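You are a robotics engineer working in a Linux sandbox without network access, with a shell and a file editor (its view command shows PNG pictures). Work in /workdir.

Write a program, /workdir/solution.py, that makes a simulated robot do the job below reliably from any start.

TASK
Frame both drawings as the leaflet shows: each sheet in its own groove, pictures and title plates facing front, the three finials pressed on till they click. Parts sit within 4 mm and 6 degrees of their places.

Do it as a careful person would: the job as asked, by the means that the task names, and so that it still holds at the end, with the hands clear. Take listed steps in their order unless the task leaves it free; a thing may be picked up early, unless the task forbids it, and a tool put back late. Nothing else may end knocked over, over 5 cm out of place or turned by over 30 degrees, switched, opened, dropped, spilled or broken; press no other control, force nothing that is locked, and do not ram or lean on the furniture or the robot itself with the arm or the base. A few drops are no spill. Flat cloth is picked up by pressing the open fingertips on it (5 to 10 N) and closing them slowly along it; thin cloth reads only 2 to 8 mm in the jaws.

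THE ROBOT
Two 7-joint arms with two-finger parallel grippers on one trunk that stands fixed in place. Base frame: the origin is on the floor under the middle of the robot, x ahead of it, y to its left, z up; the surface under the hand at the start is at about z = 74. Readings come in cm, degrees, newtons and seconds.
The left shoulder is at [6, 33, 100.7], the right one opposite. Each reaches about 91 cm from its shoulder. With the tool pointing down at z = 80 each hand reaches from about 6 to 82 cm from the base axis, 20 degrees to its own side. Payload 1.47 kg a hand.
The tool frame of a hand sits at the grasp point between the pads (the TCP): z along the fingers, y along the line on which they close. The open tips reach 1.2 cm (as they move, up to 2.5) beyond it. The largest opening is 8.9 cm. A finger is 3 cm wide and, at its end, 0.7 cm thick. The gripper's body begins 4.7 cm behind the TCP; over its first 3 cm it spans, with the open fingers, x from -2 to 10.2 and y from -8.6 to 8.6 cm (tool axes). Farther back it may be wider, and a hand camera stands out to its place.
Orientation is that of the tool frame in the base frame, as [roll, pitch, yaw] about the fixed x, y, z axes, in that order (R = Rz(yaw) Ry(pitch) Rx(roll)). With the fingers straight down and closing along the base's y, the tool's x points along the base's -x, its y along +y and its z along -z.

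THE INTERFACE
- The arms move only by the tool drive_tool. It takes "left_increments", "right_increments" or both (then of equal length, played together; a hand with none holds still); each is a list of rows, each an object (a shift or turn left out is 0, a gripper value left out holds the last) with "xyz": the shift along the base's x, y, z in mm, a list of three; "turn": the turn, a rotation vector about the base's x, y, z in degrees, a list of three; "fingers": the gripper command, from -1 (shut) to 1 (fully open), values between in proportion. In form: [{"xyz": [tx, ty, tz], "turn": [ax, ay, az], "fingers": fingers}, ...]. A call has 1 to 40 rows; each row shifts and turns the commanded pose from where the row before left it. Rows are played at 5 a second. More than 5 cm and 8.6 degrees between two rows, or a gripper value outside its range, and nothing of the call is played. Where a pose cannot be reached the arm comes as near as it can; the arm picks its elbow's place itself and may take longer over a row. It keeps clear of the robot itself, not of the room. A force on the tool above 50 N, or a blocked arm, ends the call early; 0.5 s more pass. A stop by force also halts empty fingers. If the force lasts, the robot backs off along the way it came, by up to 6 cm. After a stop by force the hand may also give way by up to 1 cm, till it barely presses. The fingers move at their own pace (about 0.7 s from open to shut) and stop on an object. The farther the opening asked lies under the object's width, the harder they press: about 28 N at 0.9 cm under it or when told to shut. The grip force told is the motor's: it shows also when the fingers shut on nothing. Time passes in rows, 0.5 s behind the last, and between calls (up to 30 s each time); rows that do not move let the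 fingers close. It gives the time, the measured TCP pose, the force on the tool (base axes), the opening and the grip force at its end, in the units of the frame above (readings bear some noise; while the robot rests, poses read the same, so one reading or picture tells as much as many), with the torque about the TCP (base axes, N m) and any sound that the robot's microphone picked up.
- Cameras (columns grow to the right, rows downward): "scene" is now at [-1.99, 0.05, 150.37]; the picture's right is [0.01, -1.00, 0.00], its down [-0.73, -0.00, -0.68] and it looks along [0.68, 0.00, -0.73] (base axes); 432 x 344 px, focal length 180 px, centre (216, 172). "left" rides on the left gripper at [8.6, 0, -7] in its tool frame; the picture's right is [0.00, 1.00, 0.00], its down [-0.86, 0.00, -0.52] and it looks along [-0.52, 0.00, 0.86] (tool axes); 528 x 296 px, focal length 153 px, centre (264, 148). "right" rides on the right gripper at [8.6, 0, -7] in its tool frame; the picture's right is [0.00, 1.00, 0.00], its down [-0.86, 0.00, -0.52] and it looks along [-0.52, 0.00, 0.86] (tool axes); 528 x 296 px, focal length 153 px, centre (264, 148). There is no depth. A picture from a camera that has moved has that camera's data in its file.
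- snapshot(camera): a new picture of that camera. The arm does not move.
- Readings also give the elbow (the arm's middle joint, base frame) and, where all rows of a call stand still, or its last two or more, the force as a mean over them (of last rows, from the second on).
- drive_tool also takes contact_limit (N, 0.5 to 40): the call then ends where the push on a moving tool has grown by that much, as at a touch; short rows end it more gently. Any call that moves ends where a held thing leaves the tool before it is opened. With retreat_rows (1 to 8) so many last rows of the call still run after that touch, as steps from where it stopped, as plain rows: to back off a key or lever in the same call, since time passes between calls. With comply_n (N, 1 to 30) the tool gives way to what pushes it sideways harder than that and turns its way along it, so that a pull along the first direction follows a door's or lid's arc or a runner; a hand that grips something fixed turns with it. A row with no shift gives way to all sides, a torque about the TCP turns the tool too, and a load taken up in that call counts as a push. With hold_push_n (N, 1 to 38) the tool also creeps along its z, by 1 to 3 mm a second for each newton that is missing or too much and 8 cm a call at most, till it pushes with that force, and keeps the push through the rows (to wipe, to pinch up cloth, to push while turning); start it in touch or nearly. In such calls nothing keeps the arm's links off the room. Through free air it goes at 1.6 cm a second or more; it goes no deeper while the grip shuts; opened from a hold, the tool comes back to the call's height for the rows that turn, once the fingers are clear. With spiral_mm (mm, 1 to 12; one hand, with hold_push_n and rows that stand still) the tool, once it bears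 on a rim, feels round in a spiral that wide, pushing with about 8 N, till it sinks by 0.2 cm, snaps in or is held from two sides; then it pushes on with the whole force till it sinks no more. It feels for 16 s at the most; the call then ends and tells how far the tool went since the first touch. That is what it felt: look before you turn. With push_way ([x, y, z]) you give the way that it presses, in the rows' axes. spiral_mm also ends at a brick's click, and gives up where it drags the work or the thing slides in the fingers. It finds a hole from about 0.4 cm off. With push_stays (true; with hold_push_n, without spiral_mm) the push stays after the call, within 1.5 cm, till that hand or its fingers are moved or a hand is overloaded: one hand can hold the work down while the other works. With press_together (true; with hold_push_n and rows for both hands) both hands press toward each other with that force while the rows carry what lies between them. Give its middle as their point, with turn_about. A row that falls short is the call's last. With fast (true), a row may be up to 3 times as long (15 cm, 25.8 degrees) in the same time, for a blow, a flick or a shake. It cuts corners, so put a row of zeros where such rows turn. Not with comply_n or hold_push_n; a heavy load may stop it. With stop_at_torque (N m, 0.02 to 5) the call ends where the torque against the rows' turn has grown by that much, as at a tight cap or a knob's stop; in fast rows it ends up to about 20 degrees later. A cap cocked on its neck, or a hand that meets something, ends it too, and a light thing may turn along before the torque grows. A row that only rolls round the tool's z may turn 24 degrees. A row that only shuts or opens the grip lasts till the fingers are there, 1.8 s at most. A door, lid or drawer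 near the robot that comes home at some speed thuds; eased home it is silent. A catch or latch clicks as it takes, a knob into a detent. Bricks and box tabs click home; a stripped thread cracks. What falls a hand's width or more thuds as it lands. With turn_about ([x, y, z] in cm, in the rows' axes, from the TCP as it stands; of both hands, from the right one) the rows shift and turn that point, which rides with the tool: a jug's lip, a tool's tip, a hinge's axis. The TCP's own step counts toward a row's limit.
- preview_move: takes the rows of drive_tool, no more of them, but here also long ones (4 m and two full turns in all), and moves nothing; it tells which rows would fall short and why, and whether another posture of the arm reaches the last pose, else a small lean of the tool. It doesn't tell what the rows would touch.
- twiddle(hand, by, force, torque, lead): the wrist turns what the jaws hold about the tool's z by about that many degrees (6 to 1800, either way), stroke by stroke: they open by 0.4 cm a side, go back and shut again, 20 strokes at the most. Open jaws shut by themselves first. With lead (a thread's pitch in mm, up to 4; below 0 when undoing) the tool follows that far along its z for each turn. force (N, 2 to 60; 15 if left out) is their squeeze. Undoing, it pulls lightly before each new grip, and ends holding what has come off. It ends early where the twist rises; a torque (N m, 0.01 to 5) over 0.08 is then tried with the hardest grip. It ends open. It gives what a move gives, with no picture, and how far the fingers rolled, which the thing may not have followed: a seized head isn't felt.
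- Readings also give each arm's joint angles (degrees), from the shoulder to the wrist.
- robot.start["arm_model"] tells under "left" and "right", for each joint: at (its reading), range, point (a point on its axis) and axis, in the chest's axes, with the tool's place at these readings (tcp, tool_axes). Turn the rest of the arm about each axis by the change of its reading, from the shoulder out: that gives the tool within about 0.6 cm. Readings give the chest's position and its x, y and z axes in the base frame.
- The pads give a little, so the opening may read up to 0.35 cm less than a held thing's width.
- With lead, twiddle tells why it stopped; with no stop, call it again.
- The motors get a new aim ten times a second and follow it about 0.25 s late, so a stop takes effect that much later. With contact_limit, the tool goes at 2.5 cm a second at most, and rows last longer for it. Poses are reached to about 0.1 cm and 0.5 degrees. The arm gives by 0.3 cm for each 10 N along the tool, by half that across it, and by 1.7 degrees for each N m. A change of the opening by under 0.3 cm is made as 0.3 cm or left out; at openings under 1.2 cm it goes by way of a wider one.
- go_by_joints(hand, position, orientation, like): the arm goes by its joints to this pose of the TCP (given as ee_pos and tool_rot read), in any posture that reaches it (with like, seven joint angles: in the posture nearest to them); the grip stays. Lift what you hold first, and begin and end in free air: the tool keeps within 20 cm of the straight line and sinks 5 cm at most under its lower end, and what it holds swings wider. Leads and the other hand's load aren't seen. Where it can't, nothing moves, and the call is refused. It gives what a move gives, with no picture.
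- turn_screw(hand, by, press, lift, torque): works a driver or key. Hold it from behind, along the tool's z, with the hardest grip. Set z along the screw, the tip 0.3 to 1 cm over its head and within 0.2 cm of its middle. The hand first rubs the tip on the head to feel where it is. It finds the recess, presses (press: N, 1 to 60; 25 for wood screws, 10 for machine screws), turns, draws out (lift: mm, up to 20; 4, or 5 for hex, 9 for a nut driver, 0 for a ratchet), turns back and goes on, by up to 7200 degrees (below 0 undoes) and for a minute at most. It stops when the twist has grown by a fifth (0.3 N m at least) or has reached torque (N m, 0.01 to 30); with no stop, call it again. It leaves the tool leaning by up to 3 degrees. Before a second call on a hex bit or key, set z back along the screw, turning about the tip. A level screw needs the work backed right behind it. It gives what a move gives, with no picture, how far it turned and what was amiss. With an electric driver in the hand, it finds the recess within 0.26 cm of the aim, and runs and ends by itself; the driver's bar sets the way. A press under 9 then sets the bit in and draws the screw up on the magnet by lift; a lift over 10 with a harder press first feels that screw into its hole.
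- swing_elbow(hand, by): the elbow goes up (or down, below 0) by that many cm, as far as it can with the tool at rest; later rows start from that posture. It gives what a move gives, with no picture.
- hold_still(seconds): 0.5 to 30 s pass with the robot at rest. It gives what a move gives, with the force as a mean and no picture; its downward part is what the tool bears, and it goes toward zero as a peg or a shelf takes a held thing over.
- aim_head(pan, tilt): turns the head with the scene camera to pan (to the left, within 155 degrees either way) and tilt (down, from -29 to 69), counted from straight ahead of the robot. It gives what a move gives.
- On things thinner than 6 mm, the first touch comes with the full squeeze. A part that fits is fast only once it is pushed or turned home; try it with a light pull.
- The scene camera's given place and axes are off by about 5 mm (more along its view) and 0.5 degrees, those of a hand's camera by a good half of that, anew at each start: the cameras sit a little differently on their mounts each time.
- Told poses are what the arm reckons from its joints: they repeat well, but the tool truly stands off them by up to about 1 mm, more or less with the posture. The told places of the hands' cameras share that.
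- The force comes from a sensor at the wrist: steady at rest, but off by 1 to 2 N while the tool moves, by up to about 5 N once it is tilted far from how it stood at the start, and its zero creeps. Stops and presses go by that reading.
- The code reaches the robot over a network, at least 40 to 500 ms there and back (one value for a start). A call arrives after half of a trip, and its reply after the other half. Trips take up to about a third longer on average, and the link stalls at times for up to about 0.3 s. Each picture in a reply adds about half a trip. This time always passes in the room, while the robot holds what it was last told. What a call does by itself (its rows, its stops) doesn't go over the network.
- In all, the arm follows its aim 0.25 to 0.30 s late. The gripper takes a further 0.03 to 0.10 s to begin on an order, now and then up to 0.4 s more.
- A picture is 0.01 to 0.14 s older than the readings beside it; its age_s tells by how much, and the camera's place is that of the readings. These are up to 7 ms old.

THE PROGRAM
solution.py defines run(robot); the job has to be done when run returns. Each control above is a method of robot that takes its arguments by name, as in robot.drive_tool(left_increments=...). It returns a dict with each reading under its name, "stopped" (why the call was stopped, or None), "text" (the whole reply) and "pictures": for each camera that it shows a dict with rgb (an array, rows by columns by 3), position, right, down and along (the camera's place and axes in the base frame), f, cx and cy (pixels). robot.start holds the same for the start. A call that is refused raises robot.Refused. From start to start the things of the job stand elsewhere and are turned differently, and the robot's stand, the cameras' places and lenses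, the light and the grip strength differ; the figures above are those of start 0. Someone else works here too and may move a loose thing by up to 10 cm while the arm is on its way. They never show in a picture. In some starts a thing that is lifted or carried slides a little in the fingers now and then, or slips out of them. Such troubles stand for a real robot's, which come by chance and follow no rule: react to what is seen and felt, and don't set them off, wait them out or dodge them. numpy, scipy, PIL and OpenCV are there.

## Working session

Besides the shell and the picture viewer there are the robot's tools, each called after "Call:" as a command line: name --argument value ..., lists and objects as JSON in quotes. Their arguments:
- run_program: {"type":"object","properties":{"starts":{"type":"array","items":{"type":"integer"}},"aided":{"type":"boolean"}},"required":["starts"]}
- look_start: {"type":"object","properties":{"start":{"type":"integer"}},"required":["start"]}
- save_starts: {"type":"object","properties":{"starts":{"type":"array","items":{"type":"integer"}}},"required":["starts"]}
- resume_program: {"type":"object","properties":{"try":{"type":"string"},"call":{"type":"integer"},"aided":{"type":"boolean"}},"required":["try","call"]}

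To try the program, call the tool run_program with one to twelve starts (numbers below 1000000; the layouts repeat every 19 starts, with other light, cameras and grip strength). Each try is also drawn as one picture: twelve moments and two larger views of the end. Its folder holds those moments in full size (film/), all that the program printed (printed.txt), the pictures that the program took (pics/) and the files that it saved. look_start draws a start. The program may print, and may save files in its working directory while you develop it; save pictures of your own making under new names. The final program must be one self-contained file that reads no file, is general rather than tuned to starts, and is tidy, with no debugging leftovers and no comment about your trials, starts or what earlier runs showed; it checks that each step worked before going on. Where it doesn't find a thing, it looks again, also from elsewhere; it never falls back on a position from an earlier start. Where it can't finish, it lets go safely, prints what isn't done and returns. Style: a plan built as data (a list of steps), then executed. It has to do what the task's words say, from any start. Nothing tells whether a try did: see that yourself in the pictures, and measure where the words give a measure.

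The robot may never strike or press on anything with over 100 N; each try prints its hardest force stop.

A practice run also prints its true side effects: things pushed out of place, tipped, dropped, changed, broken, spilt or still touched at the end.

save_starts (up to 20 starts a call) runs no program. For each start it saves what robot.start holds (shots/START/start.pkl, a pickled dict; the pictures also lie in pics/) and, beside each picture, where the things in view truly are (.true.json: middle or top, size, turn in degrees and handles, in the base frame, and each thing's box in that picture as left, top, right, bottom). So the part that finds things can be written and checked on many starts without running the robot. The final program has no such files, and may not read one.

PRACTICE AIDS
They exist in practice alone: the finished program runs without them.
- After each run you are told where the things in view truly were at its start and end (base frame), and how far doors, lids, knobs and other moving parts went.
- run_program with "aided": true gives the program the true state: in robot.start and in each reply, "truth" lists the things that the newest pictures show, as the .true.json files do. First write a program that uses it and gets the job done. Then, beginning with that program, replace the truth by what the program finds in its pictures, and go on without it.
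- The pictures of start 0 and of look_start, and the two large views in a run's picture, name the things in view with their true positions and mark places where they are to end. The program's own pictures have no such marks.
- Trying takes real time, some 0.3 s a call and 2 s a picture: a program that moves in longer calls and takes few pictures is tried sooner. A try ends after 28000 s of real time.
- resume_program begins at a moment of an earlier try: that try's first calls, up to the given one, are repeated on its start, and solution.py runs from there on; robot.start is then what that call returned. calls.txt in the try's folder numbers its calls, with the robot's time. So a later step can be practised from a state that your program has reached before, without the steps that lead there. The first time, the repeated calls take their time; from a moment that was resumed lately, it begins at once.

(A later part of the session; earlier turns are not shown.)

View /workdir/tmp/a.png

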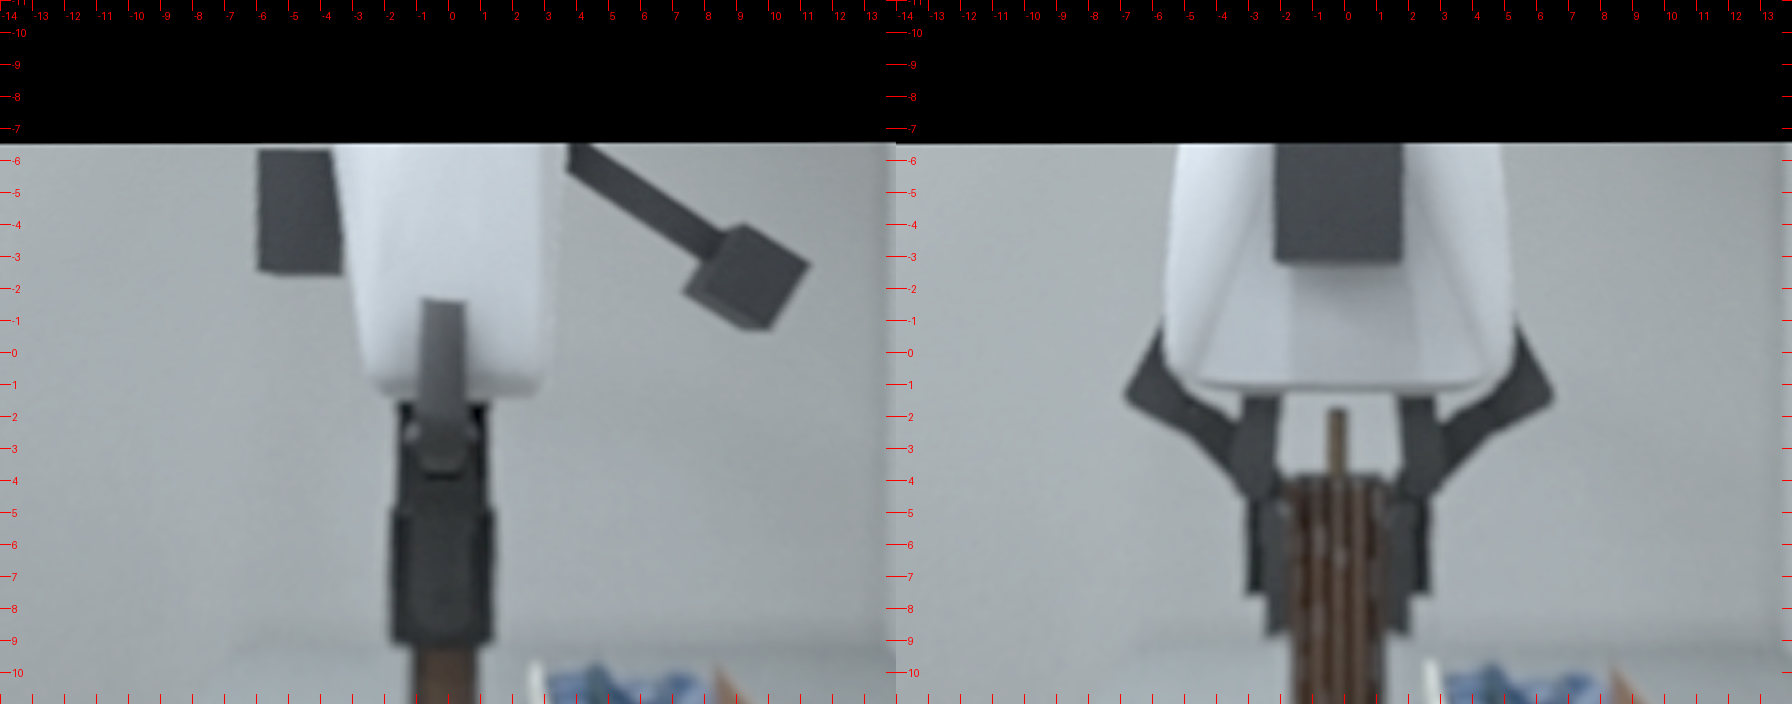

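```bash
mkdir -p /workdir/src; cd /workdir; cat > src/a_base.py <<'E'
"""Builds the standing double picture frame of the leaflet.

Lengths are in cm and angles in degrees; poses are 4 x 4 matrices in the base frame.
"""
import itertools
from collections import namedtuple

import cv2
import numpy as np
from scipy.spatial import ConvexHull
from scipy.spatial.transform import Rotation

# ---------------------------------------------------------------------------- poses

X, Y, Z = np.eye(3)


class Trouble(Exception):
    """Something did not go as planned; the step at hand may be tried again."""


def unit(v):
    v = np.asarray(v, float)
    return v / np.linalg.norm(v)


def pose(place=(0, 0, 0), axes=None):
    result = np.eye(4)
    result[:3, 3] = place
    if axes is not None:
        result[:3, :3] = axes
    return result


def shift(x=0.0, y=0.0, z=0.0):
    return pose((x, y, z))


def spin(axis, degrees):
    return pose(axes=Rotation.from_rotvec(unit(axis) * degrees, degrees=True).as_matrix())


def inverse(a):
    return pose(-a[:3, :3].T @ a[:3, 3], a[:3, :3].T)


def apply(a, points):
    return np.asarray(points, float) @ a[:3, :3].T + a[:3, 3]


def moved(a, by):
    return pose(a[:3, 3] + by, a[:3, :3])


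def at_height(a, z):
    return moved(a, Z * (z - a[2, 3]))


def twist(six):
    """The pose of a shift (three values) and a rotation vector in degrees (three more)."""
    return pose(six[:3], Rotation.from_rotvec(six[3:], degrees=True).as_matrix())


def untwist(a):
    return np.r_[a[:3, 3], Rotation.from_matrix(a[:3, :3]).as_rotvec(degrees=True)]


def between(a, b):
    """The shift and the turn, in base axes, that lead from pose a to pose b."""
    return b[:3, 3] - a[:3, 3], Rotation.from_matrix(b[:3, :3] @ a[:3, :3].T).as_rotvec(degrees=True)


def apart(a, b):
    return tuple(float(np.linalg.norm(part)) for part in between(a, b))


def blend(a, b, share):
    way, turn = between(a, b)
    return pose(a[:3, 3] + share * way, Rotation.from_rotvec(share * turn, degrees=True).as_matrix() @ a[:3, :3])


def wrap(degrees):
    return (degrees + 180.0) % 360.0 - 180.0


def bearing(v):
    return float(np.degrees(np.arctan2(v[1], v[0])))


def heading(degrees):
    return np.array([np.cos(np.radians(degrees)), np.sin(np.radians(degrees)), 0.0])


def frame(place, z, x):
    """The pose at a place with this z axis and its x axis as near to x as can be."""
    z = unit(z)
    x = unit(x - z * np.dot(x, z))
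    return pose(place, np.column_stack([x, np.cross(z, x), z]))


def pointing_down(place, camera_side, lean=0.0):
    """A tool pose with the camera toward a bearing and the fingers leaning that way too."""
    return frame(place, -Z, heading(camera_side)) @ spin(Y, lean)
E
cat > src/b_arm.py <<'E'


# ---------------------------------------------------------------------------- arms

FULL_OPENING = 8.9
ROW_SHIFT, ROW_TURN, MOST_ROWS = 4.0, 8.0, 40


def tip_reach(opening):
    """How far the fingertips stand beyond the TCP."""
    return float(np.interp(opening, [0, 1, 2, 3, 4, 6, 7.5, 8.9], [2.45, 2.52, 2.54, 2.5, 2.42, 2.13, 1.76, 1.24]))


class Chain:
    """The joints of one arm, to tell beforehand what it reaches."""

    def __init__(self, start, side):
        model = start["arm_model"][side]
        chest = pose(start["chest position"], np.array(start["chest axes"]).T)
        self.rest = np.array(model["at"])
        self.low, self.high = np.array(model["range"]).T
        self.points = apply(chest, model["point"])
        self.axes = np.array([unit(chest[:3, :3] @ axis) for axis in model["axis"]])
        axes = Rotation.from_matrix(np.array(model["tool_axes"]).T).as_matrix()
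        self.tool = chest @ pose(model["tcp"], axes)

    def forward(self, joints):
        """The tool's pose, and a point and the direction of each joint's axis."""
        turns = Rotation.from_rotvec(self.axes * (joints - self.rest)[:, None], degrees=True).as_matrix()
        link, points, axes = np.eye(4), [], []
        for point, axis, turn in zip(self.points, self.axes, turns):
            points.append(apply(link, point))
            axes.append(link[:3, :3] @ axis)
            link = link @ pose(point - turn @ point, turn)
        return link @ self.tool, np.array(points), np.array(axes)

    def solve(self, goal, joints):
        """Joint angles near the given ones that reach the goal well inside their ranges, or None."""
        joints = np.array(joints, float)
        for _ in range(40):
            tool, points, axes = self.forward(joints)
            way, turn = between(tool, goal)
            if np.linalg.norm(way) < 0.05 and np.linalg.norm(turn) < 0.2:
                return joints
            slope = np.vstack([np.radians(np.cross(axes, tool[:3, 3] - points)).T, 0.3 * axes.T])
            step = slope.T @ np.linalg.solve(slope @ slope.T + 2e-4 * np.eye(6), np.r_[way, 0.3 * turn])
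            joints += step * min(1.0, 25.0 / np.abs(step).max())
            joints = np.clip(joints, np.maximum(self.low + 5, [-180, -180, -180, 35, -180, -180, -180]), self.high - 5)
        return None


class Hand:
    """One arm with its gripper. It keeps count of the pose that it was last told."""

    def __init__(self, link, side):
        self.link, self.side = link, side
        self.sign = 1 if side == "left" else -1
        self.chain = Chain(link.robot.start, side)
        self.aim = self.pose

    def reading(self, name):
        return np.array(self.link.last[f"{self.side}_{name}"], float)

    @property
    def pose(self):
        return pose(self.reading("ee_pos"), Rotation.from_euler("xyz", self.reading("tool_rot"), degrees=True).as_matrix())

    @property
    def opening(self):
        return float(self.reading("opening"))

    @property
    def force(self):
        return self.reading("contact_force")

    def drive(self, rows, **options):
        reply = self.link.call("drive_tool", **{f"{self.side}_increments": rows}, **options)
        if reply["stopped"] and "left the tool" in reply["stopped"]:
            self.aim = self.pose
            raise Slipped(f"the {self.side} hand lost what it held")
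        return reply["stopped"]

    def move(self, *goals, pace=ROW_SHIFT, opening=None, rest=0, **options):
        """Goes through the goals on straight lines; tells whether something stopped it."""
        path = [self.aim]
        for goal in goals:
            start = path[-1]
            way, turn = apart(start, goal)
            count = max(1, int(np.ceil(way / pace - 1e-6)), int(np.ceil(turn / ROW_TURN)))
            path += [blend(start, goal, (i + 1) / count) for i in range(count)]
        path += [path[-1]] * rest
        for first in range(0, len(path) - 1, MOST_ROWS):
            part = path[first:first + MOST_ROWS + 1]
            rows = [{"xyz": (10 * way).tolist(), "turn": turn.tolist()} for way, turn in map(between, part, part[1:])]
            if opening is not None:
                rows[0]["fingers"] = 2 * opening / FULL_OPENING - 1
            if self.drive(rows, **options):
                fine = [blend(a, b, share) for a, b in zip(part, part[1:]) for share in np.linspace(0, 1, 21)]
                self.aim = min(fine, key=lambda p: np.dot(apart(p, self.pose), (1.0, 0.05)))
                return True
            self.aim = part[-1]
        return False

    def fingers(self, opening):
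        self.drive([{"fingers": 2 * opening / FULL_OPENING - 1}])

    def posture(self, goal):
        """Joint angles for a pose with the elbow up, or None where the arm does not reach it."""
        way = goal[:3, 3] - 24.7 * goal[:3, 2] - self.chain.points[0]
        swing = -self.sign * bearing(way)
        found = []
        for roll in (0.0, -80.0, 80.0):
            seed = np.array([swing, 10.0, 0.0, 100.0, roll, 70.0, 0.0])
            tool = self.chain.forward(seed)[0]
            seed[6] = np.clip(-self.sign * bearing((inverse(tool) @ goal)[:3, 0]), -165, 165)
            joints = self.chain.solve(goal, seed)
            if joints is not None:
                found.append(joints)
                if abs(joints[2]) < 25 and abs(joints[6]) < 150:
                    break
        return min(found, key=lambda q: abs(q[2]) + 0.3 * abs(q[4]) + 0.3 * abs(q[6]), default=None)

    def swing(self, goal, joints=None):
        """Goes to a pose by the joints, which sets the arm's posture anew."""
        joints = self.posture(goal) if joints is None else joints
        if joints is None:
            raise Trouble(f"the {self.side} hand does not reach {np.round(goal[:3, 3])}")
        self.link.call("go_by_joints", hand=self.side, position=goal[:3, 3].tolist(), like=joints.tolist(),
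                       orientation=Rotation.from_matrix(goal[:3, :3]).as_euler("xyz", degrees=True).tolist())
        self.aim = goal


class Slipped(Trouble):
    """The thing in the hand is gone."""


class Link:
    """The robot with its last readings and the sounds heard since they were last asked for."""

    def __init__(self, robot):
        self.robot, self.last, self.sounds = robot, robot.start, []

    def call(self, name, **arguments):
        try:
            self.last = getattr(self.robot, name)(**arguments)
        except self.robot.Refused as refusal:
            raise Trouble(f"{name} was refused: {refusal}") from refusal
        if self.last.get("heard"):
            self.sounds.append(str(self.last["heard"]))
        return self.last

    def heard(self, sound):
        sounds, self.sounds = self.sounds, []
        return any(sound in one for one in sounds)
E
cat > dev0.py <<'E'

# ---- dev helpers
import pickle
from PIL import Image
np.set_printoptions(precision=2,suppress=True,linewidth=200)
def rd(h,tag=''):
    o=h.link.last; s=h.side
    print(tag,o[s+'_ee_pos'],'F',o[s+'_contact_force'],'T',o[s+'_torque'],'op',o[s+'_opening'],(o['stopped'] or '')[:40],'t',o['t'],o.get('heard',''))
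def snap(link,cam,name=None):
    o=link.robot.snapshot(camera=cam)
    if name:
        Image.fromarray(o['pictures'][cam]['rgb']).save(name+'.png')
        pickle.dump({'pic':o['pictures'][cam],'last':{k:v for k,v in link.last.items() if k!='pictures'},'truth':o.get('truth')},open(name+'.pkl','wb'))
    return o
def truth(link,name,near=None,cam='scene',show=True):
    T=[t for t in snap(link,cam)['truth'] if name in t['name']]
    if near is not None: T=sorted(T,key=lambda t:np.linalg.norm(np.array(t['centre'][:2])-near[:2]))[:1]
    if show:
        for t in T: print('   truth',t['name'],t['centre'],t['yaw'],t['tilt'])
    return T
def tpose(t): return pose(t['centre'])@spin(Z,t['yaw'])
E
cat src/a_base.py src/b_arm.py dev0.py > solution.py; cat >> solution.py <<'E'
def run(robot):
    k=Link(robot); L=Hand(k,'left'); R=Hand(k,'right')
    L.swing(pointing_down([42,38,108],90)); R.swing(pointing_down([42,-38,108],-90))
    g=pointing_down([44,8,100],90)
    L.move(g)
    def err(tag): 
        w,t=between(L.aim,L.pose); print(tag,w,t)
    for i in range(4):
        L.move(moved(g,2*Z)); L.move(g); err('from above')
    for i in range(2):
        L.move(moved(g,2*Z)); L.move(g,rest=3); err('above rest3')
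    for d in(X,-X,Y,-Y):
        L.move(moved(g,2*d),g,rest=2); err(f'from {d}')
    for i in range(2):
        L.move(g); err('zero')
    for i in range(6):
        L.move(moved(g,X*0.03*(i+1))); err('tiny')
    for i in range(5):
        L.move(moved(g,-Z*0.3*(i+1))); err('down')
    print(robot.preview_move(left_increments=[{'xyz':[400,0,0]},{'turn':[0,0,150]}]))
E
```

```text
(no output)
```

Call:
run_program --starts '[13]' --aided true

```text
start 13: the program ran to its end; ended at 46 s after 33 calls; force stops 0; side effects: none; picture: runs/010_start13/film.png
truly, at the start (base frame, cm): frame plinth middle [57.0, 4.3, 75.2], turned -8.0 degrees; end post middle [64.0, 24.0, 82.9], turned -90.0 degrees; middle post middle [64.0, 18.2, 82.9], turned -90.0 degrees; end post middle [64.0, -28.0, 82.9], turned 90.0 degrees; glazing pane middle [60.5, 34.0, 81.1], turned -90.0 degrees; window mount middle [55.8, 34.0, 81.2], turned -90.0 degrees; pot study middle [51.5, 34.0, 81.1], turned -90.0 degrees; backing board middle [65.0, 34.0, 81.1], turned -90.0 degrees; gold title plate middle [51.5, 24.0, 76.4], turned -90.0 degrees; glazing pane middle [60.5, -38.0, 81.1], turned -90.0 degrees; window mount middle [55.8, -38.0, 81.2], turned -90.0 degrees; leaf study middle [51.5, -38.0, 81.1], turned -90.0 degrees; backing board middle [65.0, -38.0, 81.1], turned -90.0 degrees; silver title plate middle [51.5, -28.0, 76.4], turned -90.0 degrees; top rail middle [62.0, -22.1, 77.2], turned 0.0 degrees; finial middle [56.7, 22.6, 76.7], turned 49.0 degrees
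truly, at the end (base frame, cm): frame plinth middle [57.0, 4.3, 75.2], turned -8.0 degrees; end post middle [64.0, 24.0, 82.9], turned -90.0 degrees; middle post middle [64.0, 18.2, 82.9], turned -90.0 degrees; end post middle [64.0, -28.0, 82.9], turned 90.0 degrees; glazing pane middle [60.5, 34.0, 81.1], turned -90.0 degrees; window mount middle [55.8, 34.0, 81.2], turned -90.0 degrees; pot study middle [51.5, 34.0, 81.1], turned -90.0 degrees; backing board middle [65.0, 34.0, 81.1], turned -90.0 degrees; gold title plate middle [51.5, 24.0, 76.4], turned -90.0 degrees; glazing pane middle [60.5, -38.0, 81.1], turned -90.0 degrees; window mount middle [55.8, -38.0, 81.2], turned -90.0 degrees; leaf study middle [51.5, -38.0, 81.1], turned -90.0 degrees; backing board middle [65.0, -38.0, 81.1], turned -90.0 degrees; silver title plate middle [51.5, -28.0, 76.4], turned -90.0 degrees; top rail middle [62.0, -22.1, 77.2], turned 0.0 degrees; finial middle [56.7, 22.6, 76.7], turned 49.0 degrees
'text': 'left hand would fall short: row 1, 2 (row 1: the arm is stretched; short by 14.3 cm and 0.0 degrees; no clear posture reaches the last pose from here)', 'left hand would fall short': 'row 1, 2 (row 1: the arm is stretched; short by 14.3 cm and 0.0 degrees; no clear posture reaches the last pose from here)', 'truth': [{'name': 'frame plinth', 'centre': [57.0, 4.3, 75.2], 'size': [29.0, 9.2, 2.4], 'yaw': -8.0, 'tilt': 0, 'foot_top_z': [74.0, 76.4]}, {'name': 'end post', 'centre': [64.0, 24.0, 82.9], 'size': [2.2, 3.0, 17.2], 'yaw': -90.0, 'tilt': 0, 'foot_top_z': [74.3, 91.5]}, {'name': 'middle post', 'centre': [64.0, 18.2, 82.9], 'size': [2.2, 3.0, 17.2], 'yaw': -90.0, 'tilt': 0, 'foot_top_z': [74.3, 91.5]}, {'name': 'end post', 'centre': [64.0, -28.0, 82.9], 'size':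 [2.2, 3.0, 17.2], 'yaw': 90.0, 'tilt': 0, 'foot_top_z': [74.3, 91.5]}, {'name': 'glazing pane', 'centre': [60.5, 34.0, 81.1], 'size': [10.8, 0.3, 13.5], 'yaw': -90.0, 'tilt': 0, 'foot_top_z': [74.4, 87.9]}, {'name': 'window mount', 'centre': [55.8, 34.0, 81.2], 'size': [10.8, 0.3, 13.5], 'yaw': -90.0, 'tilt': 1, 'foot_top_z': [74.4, 87.9]}, {'name': 'pot study', 'centre': [51.5, 34.0, 81.1], 'size': [10.8, 0.3, 13.5], 'yaw': -90.0, 'tilt': 0, 'foot_top_z': [74.4, 87.9]}, {'name': 'backing board', 'centre': [65.0, 34.0, 81.1], 'size': [10.8, 0.3, 13.5], 'yaw': -90.0, 'tilt': 0, 'foot_top_z': [74.4, 87.9]}, {'name': 'gold title plate', 'centre': [51.5, 24.0, 76.4], 'size': [5.6, 0.3, 2.8], 'yaw': -90.0, 'tilt': 0, 'foot_top_z': [75.0, 77.8]}, {'name': 'glazing pane', 'centre': [60.5, -38.0, 81.1], 'size': [10.8, 0.3, 13.5], 'yaw': -90.0, 'tilt': 0, 'foot_top_z': [74.4, 87.9]}, {'name': 'window mount', 'centre': [55.8, -38.0, 81.2], 'size': [10.8, 0.3, 13.5], 'yaw': -90.0, 'tilt': 1, 'foot_top_z': [74.4, 87.9]}, {'name': 'leaf study', 'centre': [51.5, -38.0, 81.1], 'size': [10.8, 0.3, 13.5], 'yaw': -90.0, 'tilt': 0, 'foot_top_z': [74.4, 87.9]}, {'name': 'backing board', 'centre': [65.0, -38.0, 81.1], 'size': [10.8, 0.3, 13.5], 'yaw': -90.0, 'tilt': 0, 'foot_top_z': [74.4, 87.9]}, {'name': 'silver title plate', 'centre': [51.5, -28.0, 76.4], 'size': [5.6, 0.3, 2.8], 'yaw': -90.0, 'tilt': 0, 'foot_top_z': [75.0, 77.8]}, {'name': 'top rail', 'centre': [62.0, -22.1, 77.2], 'size': [27.2, 3.2, 1.2], 'yaw': 0.0, 'tilt': 0, 'foot_top_z': [76.6, 77.8]}, {'name': 'finial', 'centre': [56.7, 22.6, 76.7], 'size': [2.0, 2.0, 3.0], 'yaw': 49.0, 'tilt': 86, 'foot_top_z': [75.4, 78.1]}], 'pictures': {}}
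```

```bash
cd /workdir; ls; ls src; cat src/a_base.py; cat src/b_arm.py
```

```text
dev0.py
geo.py
kin.py
lib0.py
mont.py
pics
runs
shots
solution.py
src
start0
tmp
tools.py
a_base.py
b_arm.py
"""Builds the standing double picture frame of the leaflet.

Lengths are in cm and angles in degrees; poses are 4 x 4 matrices in the base frame.
"""
import itertools
from collections import namedtuple

import cv2
import numpy as np
from scipy.spatial import ConvexHull
from scipy.spatial.transform import Rotation

# ---------------------------------------------------------------------------- poses

X, Y, Z = np.eye(3)


class Trouble(Exception):
    """Something did not go as planned; the step at hand may be tried again."""


def unit(v):
    v = np.asarray(v, float)
    return v / np.linalg.norm(v)


def pose(place=(0, 0, 0), axes=None):
    result = np.eye(4)
    result[:3, 3] = place
    if axes is not None:
        result[:3, :3] = axes
    return result


def shift(x=0.0, y=0.0, z=0.0):
    return pose((x, y, z))


def spin(axis, degrees):
    return pose(axes=Rotation.from_rotvec(unit(axis) * degrees, degrees=True).as_matrix())


def inverse(a):
    return pose(-a[:3, :3].T @ a[:3, 3], a[:3, :3].T)


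def apply(a, points):
    return np.asarray(points, float) @ a[:3, :3].T + a[:3, 3]


def moved(a, by):
    return pose(a[:3, 3] + by, a[:3, :3])


def at_height(a, z):
    return moved(a, Z * (z - a[2, 3]))


def twist(six):
    """The pose of a shift (three values) and a rotation vector in degrees (three more)."""
    return pose(six[:3], Rotation.from_rotvec(six[3:], degrees=True).as_matrix())


def untwist(a):
    return np.r_[a[:3, 3], Rotation.from_matrix(a[:3, :3]).as_rotvec(degrees=True)]


def between(a, b):
    """The shift and the turn, in base axes, that lead from pose a to pose b."""
    return b[:3, 3] - a[:3, 3], Rotation.from_matrix(b[:3, :3] @ a[:3, :3].T).as_rotvec(degrees=True)


def apart(a, b):
    return tuple(float(np.linalg.norm(part)) for part in between(a, b))


def blend(a, b, share):
    way, turn = between(a, b)
    return pose(a[:3, 3] + share * way, Rotation.from_rotvec(share * turn, degrees=True).as_matrix() @ a[:3, :3])


def wrap(degrees):
    return (degrees + 180.0) % 360.0 - 180.0


def bearing(v):
    return float(np.degrees(np.arctan2(v[1], v[0])))


def heading(degrees):
    return np.array([np.cos(np.radians(degrees)), np.sin(np.radians(degrees)), 0.0])


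def frame(place, z, x):
    """The pose at a place with this z axis and its x axis as near to x as can be."""
    z = unit(z)
    x = unit(x - z * np.dot(x, z))
    return pose(place, np.column_stack([x, np.cross(z, x), z]))


def pointing_down(place, camera_side, lean=0.0):
    """A tool pose with the camera toward a bearing and the fingers leaning that way too."""
    return frame(place, -Z, heading(camera_side)) @ spin(Y, lean)


# ---------------------------------------------------------------------------- arms

FULL_OPENING = 8.9
ROW_SHIFT, ROW_TURN, MOST_ROWS = 4.0, 8.0, 40


def tip_reach(opening):
    """How far the fingertips stand beyond the TCP."""
    return float(np.interp(opening, [0, 1, 2, 3, 4, 6, 7.5, 8.9], [2.45, 2.52, 2.54, 2.5, 2.42, 2.13, 1.76, 1.24]))


class Chain:
    """The joints of one arm, to tell beforehand what it reaches."""

    def __init__(self, start, side):
        model = start["arm_model"][side]
        chest = pose(start["chest position"], np.array(start["chest axes"]).T)
        self.rest = np.array(model["at"])
        self.low, self.high = np.array(model["range"]).T
        self.points = apply(chest, model["point"])
        self.axes = np.array([unit(chest[:3, :3] @ axis) for axis in model["axis"]])
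        axes = Rotation.from_matrix(np.array(model["tool_axes"]).T).as_matrix()
        self.tool = chest @ pose(model["tcp"], axes)

    def forward(self, joints):
        """The tool's pose, and a point and the direction of each joint's axis."""
        turns = Rotation.from_rotvec(self.axes * (joints - self.rest)[:, None], degrees=True).as_matrix()
        link, points, axes = np.eye(4), [], []
        for point, axis, turn in zip(self.points, self.axes, turns):
            points.append(apply(link, point))
            axes.append(link[:3, :3] @ axis)
            link = link @ pose(point - turn @ point, turn)
        return link @ self.tool, np.array(points), np.array(axes)

    def solve(self, goal, joints):
        """Joint angles near the given ones that reach the goal well inside their ranges, or None."""
        joints = np.array(joints, float)
        for _ in range(40):
            tool, points, axes = self.forward(joints)
            way, turn = between(tool, goal)
            if np.linalg.norm(way) < 0.05 and np.linalg.norm(turn) < 0.2:
                return joints
            slope = np.vstack([np.radians(np.cross(axes, tool[:3, 3] - points)).T, 0.3 * axes.T])
            step = slope.T @ np.linalg.solve(slope @ slope.T + 2e-4 * np.eye(6), np.r_[way, 0.3 * turn])
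            joints += step * min(1.0, 25.0 / np.abs(step).max())
            joints = np.clip(joints, np.maximum(self.low + 5, [-180, -180, -180, 35, -180, -180, -180]), self.high - 5)
        return None


class Hand:
    """One arm with its gripper. It keeps count of the pose that it was last told."""

    def __init__(self, link, side):
        self.link, self.side = link, side
        self.sign = 1 if side == "left" else -1
        self.chain = Chain(link.robot.start, side)
        self.aim = self.pose

    def reading(self, name):
        return np.array(self.link.last[f"{self.side}_{name}"], float)

    @property
    def pose(self):
        return pose(self.reading("ee_pos"), Rotation.from_euler("xyz", self.reading("tool_rot"), degrees=True).as_matrix())

    @property
    def opening(self):
        return float(self.reading("opening"))

    @property
    def force(self):
        return self.reading("contact_force")

    def drive(self, rows, **options):
        reply = self.link.call("drive_tool", **{f"{self.side}_increments": rows}, **options)
        if reply["stopped"] and "left the tool" in reply["stopped"]:
            self.aim = self.pose
            raise Slipped(f"the {self.side} hand lost what it held")
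        return reply["stopped"]

    def move(self, *goals, pace=ROW_SHIFT, opening=None, rest=0, **options):
        """Goes through the goals on straight lines; tells whether something stopped it."""
        path = [self.aim]
        for goal in goals:
            start = path[-1]
            way, turn = apart(start, goal)
            count = max(1, int(np.ceil(way / pace - 1e-6)), int(np.ceil(turn / ROW_TURN)))
            path += [blend(start, goal, (i + 1) / count) for i in range(count)]
        path += [path[-1]] * rest
        for first in range(0, len(path) - 1, MOST_ROWS):
            part = path[first:first + MOST_ROWS + 1]
            rows = [{"xyz": (10 * way).tolist(), "turn": turn.tolist()} for way, turn in map(between, part, part[1:])]
            if opening is not None:
                rows[0]["fingers"] = 2 * opening / FULL_OPENING - 1
            if self.drive(rows, **options):
                fine = [blend(a, b, share) for a, b in zip(part, part[1:]) for share in np.linspace(0, 1, 21)]
                self.aim = min(fine, key=lambda p: np.dot(apart(p, self.pose), (1.0, 0.05)))
                return True
            self.aim = part[-1]
        return False

    def fingers(self, opening):
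        self.drive([{"fingers": 2 * opening / FULL_OPENING - 1}])

    def posture(self, goal):
        """Joint angles for a pose with the elbow up, or None where the arm does not reach it."""
        way = goal[:3, 3] - 24.7 * goal[:3, 2] - self.chain.points[0]
        swing = -self.sign * bearing(way)
        found = []
        for roll in (0.0, -80.0, 80.0):
            seed = np.array([swing, 10.0, 0.0, 100.0, roll, 70.0, 0.0])
            tool = self.chain.forward(seed)[0]
            seed[6] = np.clip(-self.sign * bearing((inverse(tool) @ goal)[:3, 0]), -165, 165)
            joints = self.chain.solve(goal, seed)
            if joints is not None:
                found.append(joints)
                if abs(joints[2]) < 25 and abs(joints[6]) < 150:
                    break
        return min(found, key=lambda q: abs(q[2]) + 0.3 * abs(q[4]) + 0.3 * abs(q[6]), default=None)

    def swing(self, goal, joints=None):
        """Goes to a pose by the joints, which sets the arm's posture anew."""
        joints = self.posture(goal) if joints is None else joints
        if joints is None:
            raise Trouble(f"the {self.side} hand does not reach {np.round(goal[:3, 3])}")
        self.link.call("go_by_joints", hand=self.side, position=goal[:3, 3].tolist(), like=joints.tolist(),
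                       orientation=Rotation.from_matrix(goal[:3, :3]).as_euler("xyz", degrees=True).tolist())
        self.aim = goal


class Slipped(Trouble):
    """The thing in the hand is gone."""


class Link:
    """The robot with its last readings and the sounds heard since they were last asked for."""

    def __init__(self, robot):
        self.robot, self.last, self.sounds = robot, robot.start, []

    def call(self, name, **arguments):
        try:
            self.last = getattr(self.robot, name)(**arguments)
        except self.robot.Refused as refusal:
            raise Trouble(f"{name} was refused: {refusal}") from refusal
        if self.last.get("heard"):
            self.sounds.append(str(self.last["heard"]))
        return self.last

    def heard(self, sound):
        sounds, self.sounds = self.sounds, []
        return any(sound in one for one in sounds)
```

```bash
cd /workdir; head -n -1 runs/010_start13/printed.txt | cut -c1-200 | head -120; cat dev0.py; cat geo.py; cat mont.py
```

```text
from above [ 0.05 -0.03  0.06] [-0.  -0.1 -0. ]
from above [ 0.04 -0.04  0.08] [-0.  -0.1 -0. ]
from above [ 0.01 -0.01 -0.03] [-0. -0. -0.]
from above [-0.01 -0.06 -0.01] [-0.  -0.1 -0. ]
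above rest3 [-0.01  0.01  0.03] [-0. -0. -0.]
above rest3 [ 0.03  0.   -0.01] [-0. -0. -0.]
from [1. 0. 0.] [0.04 0.01 0.03] [ 0.  -0.1  0.1]
from [-1. -0. -0.] [ 0.05  0.01 -0.03] [-0. -0. -0.]
from [0. 1. 0.] [ 0.    0.   -0.05] [-0. -0. -0.]
from [-0. -1. -0.] [-0.02 -0.02  0.01] [-0.  -0.1 -0. ]
zero [-0.01 -0.02  0.  ] [-0. -0. -0.]
zero [-0.01 -0.02  0.01] [-0. -0. -0.]
tiny [-0.04 -0.02  0.01] [-0. -0. -0.]
tiny [ 0.02 -0.03  0.01] [-0. -0. -0.]
tiny [-0.01 -0.04  0.01] [-0. -0. -0.]
tiny [-0.04 -0.04  0.01] [-0. -0. -0.]
tiny [ 0.05 -0.04  0.02] [-0. -0. -0.]
tiny [ 0.02 -0.04  0.03] [-0. -0. -0.]
down [ 0.03  0.   -0.05] [-0. -0. -0.]
down [ 0.06 -0.04  0.03] [-0. -0. -0.]
down [-0.03 -0.03  0.  ] [-0.  -0.1 -0. ]
down [-0.04 -0.02 -0.01] [-0. -0. -0.]
down [-0.02 -0.01 -0.04] [-0. -0. -0.]

# ---- dev helpers
import pickle
from PIL import Image
np.set_printoptions(precision=2,suppress=True,linewidth=200)
def rd(h,tag=''):
    o=h.link.last; s=h.side
    print(tag,o[s+'_ee_pos'],'F',o[s+'_contact_force'],'T',o[s+'_torque'],'op',o[s+'_opening'],(o['stopped'] or '')[:40],'t',o['t'],o.get('heard',''))
def snap(link,cam,name=None):
    o=link.robot.snapshot(camera=cam)
    if name:
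        Image.fromarray(o['pictures'][cam]['rgb']).save(name+'.png')
        pickle.dump({'pic':o['pictures'][cam],'last':{k:v for k,v in link.last.items() if k!='pictures'},'truth':o.get('truth')},open(name+'.pkl','wb'))
    return o
def truth(link,name,near=None,cam='scene',show=True):
    T=[t for t in snap(link,cam)['truth'] if name in t['name']]
    if near is not None: T=sorted(T,key=lambda t:np.linalg.norm(np.array(t['centre'][:2])-near[:2]))[:1]
    if show:
        for t in T: print('   truth',t['name'],t['centre'],t['yaw'],t['tilt'])
    return T
def tpose(t): return pose(t['centre'])@spin(Z,t['yaw'])
import numpy as np, pickle, cv2
from PIL import Image, ImageDraw
def load(f):
    o=pickle.load(open(f,'rb'))
    if 'pic' in o: return o['pic']
    return list(o['pictures'].values())[0]
def proj(pic,P):
    d=np.asarray(P,float)-pic['position']
    z=d@pic['along']
    return np.stack([pic['cx']+pic['f']*(d@pic['right'])/z,pic['cy']+pic['f']*(d@pic['down'])/z],-1)
def rect(pic,c,u,v,hw,hh,ppc,gain=1.0,grid=0.5):
    c,u,v=[np.array(a,float) for a in(c,u,v)]
    a=(np.arange(int(2*hw*ppc))+.5)/ppc-hw; b=(np.arange(int(2*hh*ppc))+.5)/ppc-hh
    P=c+a[None,:,None]*u+b[:,None,None]*v
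    uv=(proj(pic,P)-.5).astype(np.float32)
    im=cv2.remap(pic['rgb'],uv[...,0],uv[...,1],cv2.INTER_CUBIC)
    im=np.clip(255*(im/255.)**(1/gain),0,255).astype(np.uint8)
    im=Image.fromarray(im); D=ImageDraw.Draw(im)
    for k in np.arange(-40,40.01,grid):
        x=(k+hw)*ppc;y=(k+hh)*ppc
        if 0<=x<im.width: D.line([x,0,x,10],fill='red'); D.line([x,im.height-10,x,im.height],fill='red'); D.text((x+2,10),f'{k:g}',fill='red')
        if 0<=y<im.height: D.line([0,y,10,y],fill='red'); D.line([im.width-10,y,im.width,y],fill='red'); D.text((12,y-5),f'{k:g}',fill='red')
    return im
def side(ims,out,cols=None):
    cols=cols or len(ims)
    w=max(i.width for i in ims);h=max(i.height for i in ims)
    W=Image.new('RGB',(cols*w,-(-len(ims)//cols)*h))
    for i,im in enumerate(ims): W.paste(im,((i%cols)*w,(i//cols)*h))
    W.save(out)
import sys
from PIL import Image, ImageDraw
# usage: mont.py out cols scale file[:box[:rot]] ...
out,cols,sc=sys.argv[1],int(sys.argv[2]),float(sys.argv[3])
ims=[]
for a in sys.argv[4:]:
    p=a.split(':'); im=Image.open(p[0]).convert('RGB')
    if len(p)>1 and p[1]: im=im.crop(tuple(map(int,p[1].split(','))))
    if len(p)>2: im=im.rotate(int(p[2]),expand=True)
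    im=im.resize((int(im.width*sc),int(im.height*sc)),Image.BICUBIC)
    ImageDraw.Draw(im).text((4,4),p[0].split('/')[-1],fill='red'); ims.append(im)
w=max(i.width for i in ims);h=max(i.height for i in ims)
W=Image.new('RGB',(cols*w,-(-len(ims)//cols)*h))
for i,im in enumerate(ims): W.paste(im,((i%cols)*w,(i//cols)*h))
W.save(out)
```

View /workdir/start0/pics/000_scene.png

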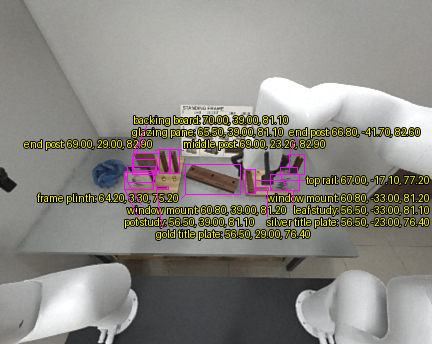

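```bash
cd /workdir; ls runs runs/003_start6 runs/004_start6 runs/005_start2 runs/009_start5 shots/0 shots/0/pics; cat shots/0/pics/000_scene.true.json | head -c 2500; cat solution.py | tail -40
```

```text
runs:
002_start1
003_start6
004_start6
005_start2
006_start2
007_start2
008_start2
009_start1
009_start12
009_start13
009_start14
009_start15
009_start2
009_start5
009_start7
010_start13

runs/003_start6:
calls.txt
film
film.png
leaf0.pkl
leaf0.png
leaf1.pkl
leaf1.png
leaf2.pkl
leaf2.png
leaf3.pkl
leaf3.png
leaf4.pkl
leaf4.png
pics
printed.txt
scene.pkl
scene.png
solution.py

runs/004_start6:
L0.pkl
L0.png
L1.pkl
L1.png
L2.pkl
L2.png
L3.pkl
L3.png
L4.pkl
L4.png
L5.pkl
L5.png
R0.pkl
R0.png
R1.pkl
R1.png
R2.pkl
R2.png
calls.txt
film
film.png
pics
printed.txt
scene.pkl
scene.png
solution.py

runs/005_start2:
A0.pkl
A0.png
A1.pkl
A1.png
A2.pkl
A2.png
A3.pkl
A3.png
A4.pkl
A4.png
A5.pkl
A5.png
A6.pkl
A6.png
A7.pkl
A7.png
B0.pkl
B0.png
B1.pkl
B1.png
B2.pkl
B2.png
B3.pkl
B3.png
B4.pkl
B4.png
B5.pkl
B5.png
B6.pkl
B6.png
B7.pkl
B7.png
calls.txt
film
film.png
pics
printed.txt
scene.pkl
scene.png
scene2.pkl
scene2.png
solution.py

runs/009_start5:
C0carry.pkl
C0carry.png
C0lift.pkl
C0lift.png
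C10carry.pkl
C10carry.png
C10lift.pkl
C10lift.png
C1carry.pkl
C1carry.png
C1lift.pkl
C1lift.png
C2carry.pkl
C2carry.png
C2lift.pkl
C2lift.png
C3carry.pkl
C3carry.png
C3lift.pkl
C3lift.png
C4carry.pkl
C4carry.png
C4lift.pkl
C4lift.png
C5carry.pkl
C5carry.png
C5lift.pkl
C5lift.png
C7carry.pkl
C7carry.png
C7lift.pkl
C7lift.png
C8carry.pkl
C8carry.png
C8lift.pkl
C8lift.png
C9carry.pkl
C9carry.png
C9lift.pkl
C9lift.png
calls.txt
film
film.png
pics
printed.txt
solution.py

shots/0:
pics
start.pkl

shots/0/pics:
000_left.json
000_left.png
000_left.true.json
000_right.json
000_right.png
000_right.true.json
000_scene.json
000_scene.png
000_scene.true.json
{"time_s": 0.0, "things": [{"name": "frame plinth", "centre": [64.2, 3.3, 75.2], "size": [29.0, 9.2, 2.4], "yaw": -112.0, "tilt": 0, "foot_top_z": [74.0, 76.4], "box": [185, 164, 240, 194]}, {"name": "end post", "centre": [69.0, 29.0, 82.9], "size": [2.2, 3.0, 17.2], "yaw": -90.0, "tilt": 0, "foot_top_z": [74.3, 91.5], "box": [159, 149, 169, 173]}, {"name": "middle post", "centre": [69.0, 23.2, 82.9], "size": [2.2, 3.0, 17.2], "yaw": -90.0, "tilt": 0, "foot_top_z": [74.3, 91.5], "box": [170, 149, 179, 173]}, {"name": "end post", "centre": [66.8, -41.7, 82.6], "size": [2.2, 3.0, 17.2], "yaw": -72.0, "tilt": 0, "foot_top_z": [74.0, 91.2], "box": [289, 154, 304, 174]}, {"name": "glazing pane", "centre": [65.5, 39.0, 81.1], "size": [10.8, 0.3, 13.5], "yaw": -90.0, "tilt": 0, "foot_top_z": [74.4, 87.9], "box": [132, 159, 156, 174]}, {"name": "window mount", "centre": [60.8, 39.0, 81.2], "size": [10.8, 0.3, 13.5], "yaw": -90.0, "tilt": 1, "foot_top_z": [74.4, 87.9], "box": [127, 166, 155, 182]}, {"name": "pot study", "centre": [56.5, 39.0, 81.1], "size": [10.8, 0.3, 13.5], "yaw": -90.0, "tilt": 0, "foot_top_z": [74.4, 87.9], "box": [124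, 172, 153, 189]}, {"name": "backing board", "centre": [70.0, 39.0, 81.1], "size": [10.8, 0.3, 13.5], "yaw": -90.0, "tilt": 0, "foot_top_z": [74.4, 87.9], "box": [133, 153, 159, 170]}, {"name": "gold title plate", "centre": [56.5, 29.0, 76.4], "size": [5.6, 0.3, 2.8], "yaw": -90.0, "tilt": 0, "foot_top_z": [75.0, 77.8], "box": [156, 186, 168, 189]}, {"name": "glazing pane", "centre": [65.5, -33.0, 81.1], "size": [10.8, 0.3, 13.5], "yaw": -90.0, "tilt": 0, "foot_top_z": [74.4, 87.9]}, {"name": "window mount", "centre": [60.8, -33.0, 81.2], "size": [10.8, 0.3, 13.5], "yaw": -90.0, "tilt": 1, "foot_top_z": [74.4, 87.9], "box": [280, 167, 297, 174]}, {"name": "leaf study", "centre": [56.5, -33.0, 81.1], "size": [10.8, 0.3, 13.5], "yaw": -90.0, "tilt": 0, "foot_top_z": [74.4, 87.9], "box": [270, 174, 299, 190]}, {"name": "backing board", "centre": [70.0, -33.0, 81.1], "size": [10.8, 0.3, 13.5], "yaw": -90.0, "tilt": 0, "foot_top_z": [74.4, 87.9]}, {"name": "silver title plate", "centre": [56.5, -23.0, 76.4], "size": [5.6, 0.3, 2.8], "yaw": -90.0, "tilt": 0, "foot_top_z": [75.0, 77.8], "box": [256, 187, 268, 190]}, {"name": "top rail", "centre": [67.0, -17.1, 77.2], "size": [27.2, 3.2, 1.2], "yaw": 0.0, "tilt": 0, "foot_top_z": [76.6, 77.8], "box": [245, 169, 255, 193]}, {"name": "finial", "centre": [62.0, 29.0, 77.3], "size": [2.0, 2.0# ---- dev helpers
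import pickle
from PIL import Image
np.set_printoptions(precision=2,suppress=True,linewidth=200)
def rd(h,tag=''):
    o=h.link.last; s=h.side
    print(tag,o[s+'_ee_pos'],'F',o[s+'_contact_force'],'T',o[s+'_torque'],'op',o[s+'_opening'],(o['stopped'] or '')[:40],'t',o['t'],o.get('heard',''))
def snap(link,cam,name=None):
    o=link.robot.snapshot(camera=cam)
    if name:
        Image.fromarray(o['pictures'][cam]['rgb']).save(name+'.png')
        pickle.dump({'pic':o['pictures'][cam],'last':{k:v for k,v in link.last.items() if k!='pictures'},'truth':o.get('truth')},open(name+'.pkl','wb'))
    return o
def truth(link,name,near=None,cam='scene',show=True):
    T=[t for t in snap(link,cam)['truth'] if name in t['name']]
    if near is not None: T=sorted(T,key=lambda t:np.linalg.norm(np.array(t['centre'][:2])-near[:2]))[:1]
    if show:
        for t in T: print('   truth',t['name'],t['centre'],t['yaw'],t['tilt'])
    return T
def tpose(t): return pose(t['centre'])@spin(Z,t['yaw'])
def run(robot):
    k=Link(robot); L=Hand(k,'left'); R=Hand(k,'right')
    L.swing(pointing_down([42,38,108],90)); R.swing(pointing_down([42,-38,108],-90))
    g=pointing_down([44,8,100],90)
    L.move(g)
    def err(tag): 
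        w,t=between(L.aim,L.pose); print(tag,w,t)
    for i in range(4):
        L.move(moved(g,2*Z)); L.move(g); err('from above')
    for i in range(2):
        L.move(moved(g,2*Z)); L.move(g,rest=3); err('above rest3')
    for d in(X,-X,Y,-Y):
        L.move(moved(g,2*d),g,rest=2); err(f'from {d}')
    for i in range(2):
        L.move(g); err('zero')
    for i in range(6):
        L.move(moved(g,X*0.03*(i+1))); err('tiny')
    for i in range(5):
        L.move(moved(g,-Z*0.3*(i+1))); err('down')
    print(robot.preview_move(left_increments=[{'xyz':[400,0,0]},{'turn':[0,0,150]}]))
```

```bash
cd /workdir; python mont.py tmp/m.png 2 1.6 runs/003_start6/leaf1.png runs/003_start6/leaf3.png runs/004_start6/L0.png runs/004_start6/L2.png runs/005_start2/A1.png runs/005_start2/B3.png
```

```text
(no output)
```

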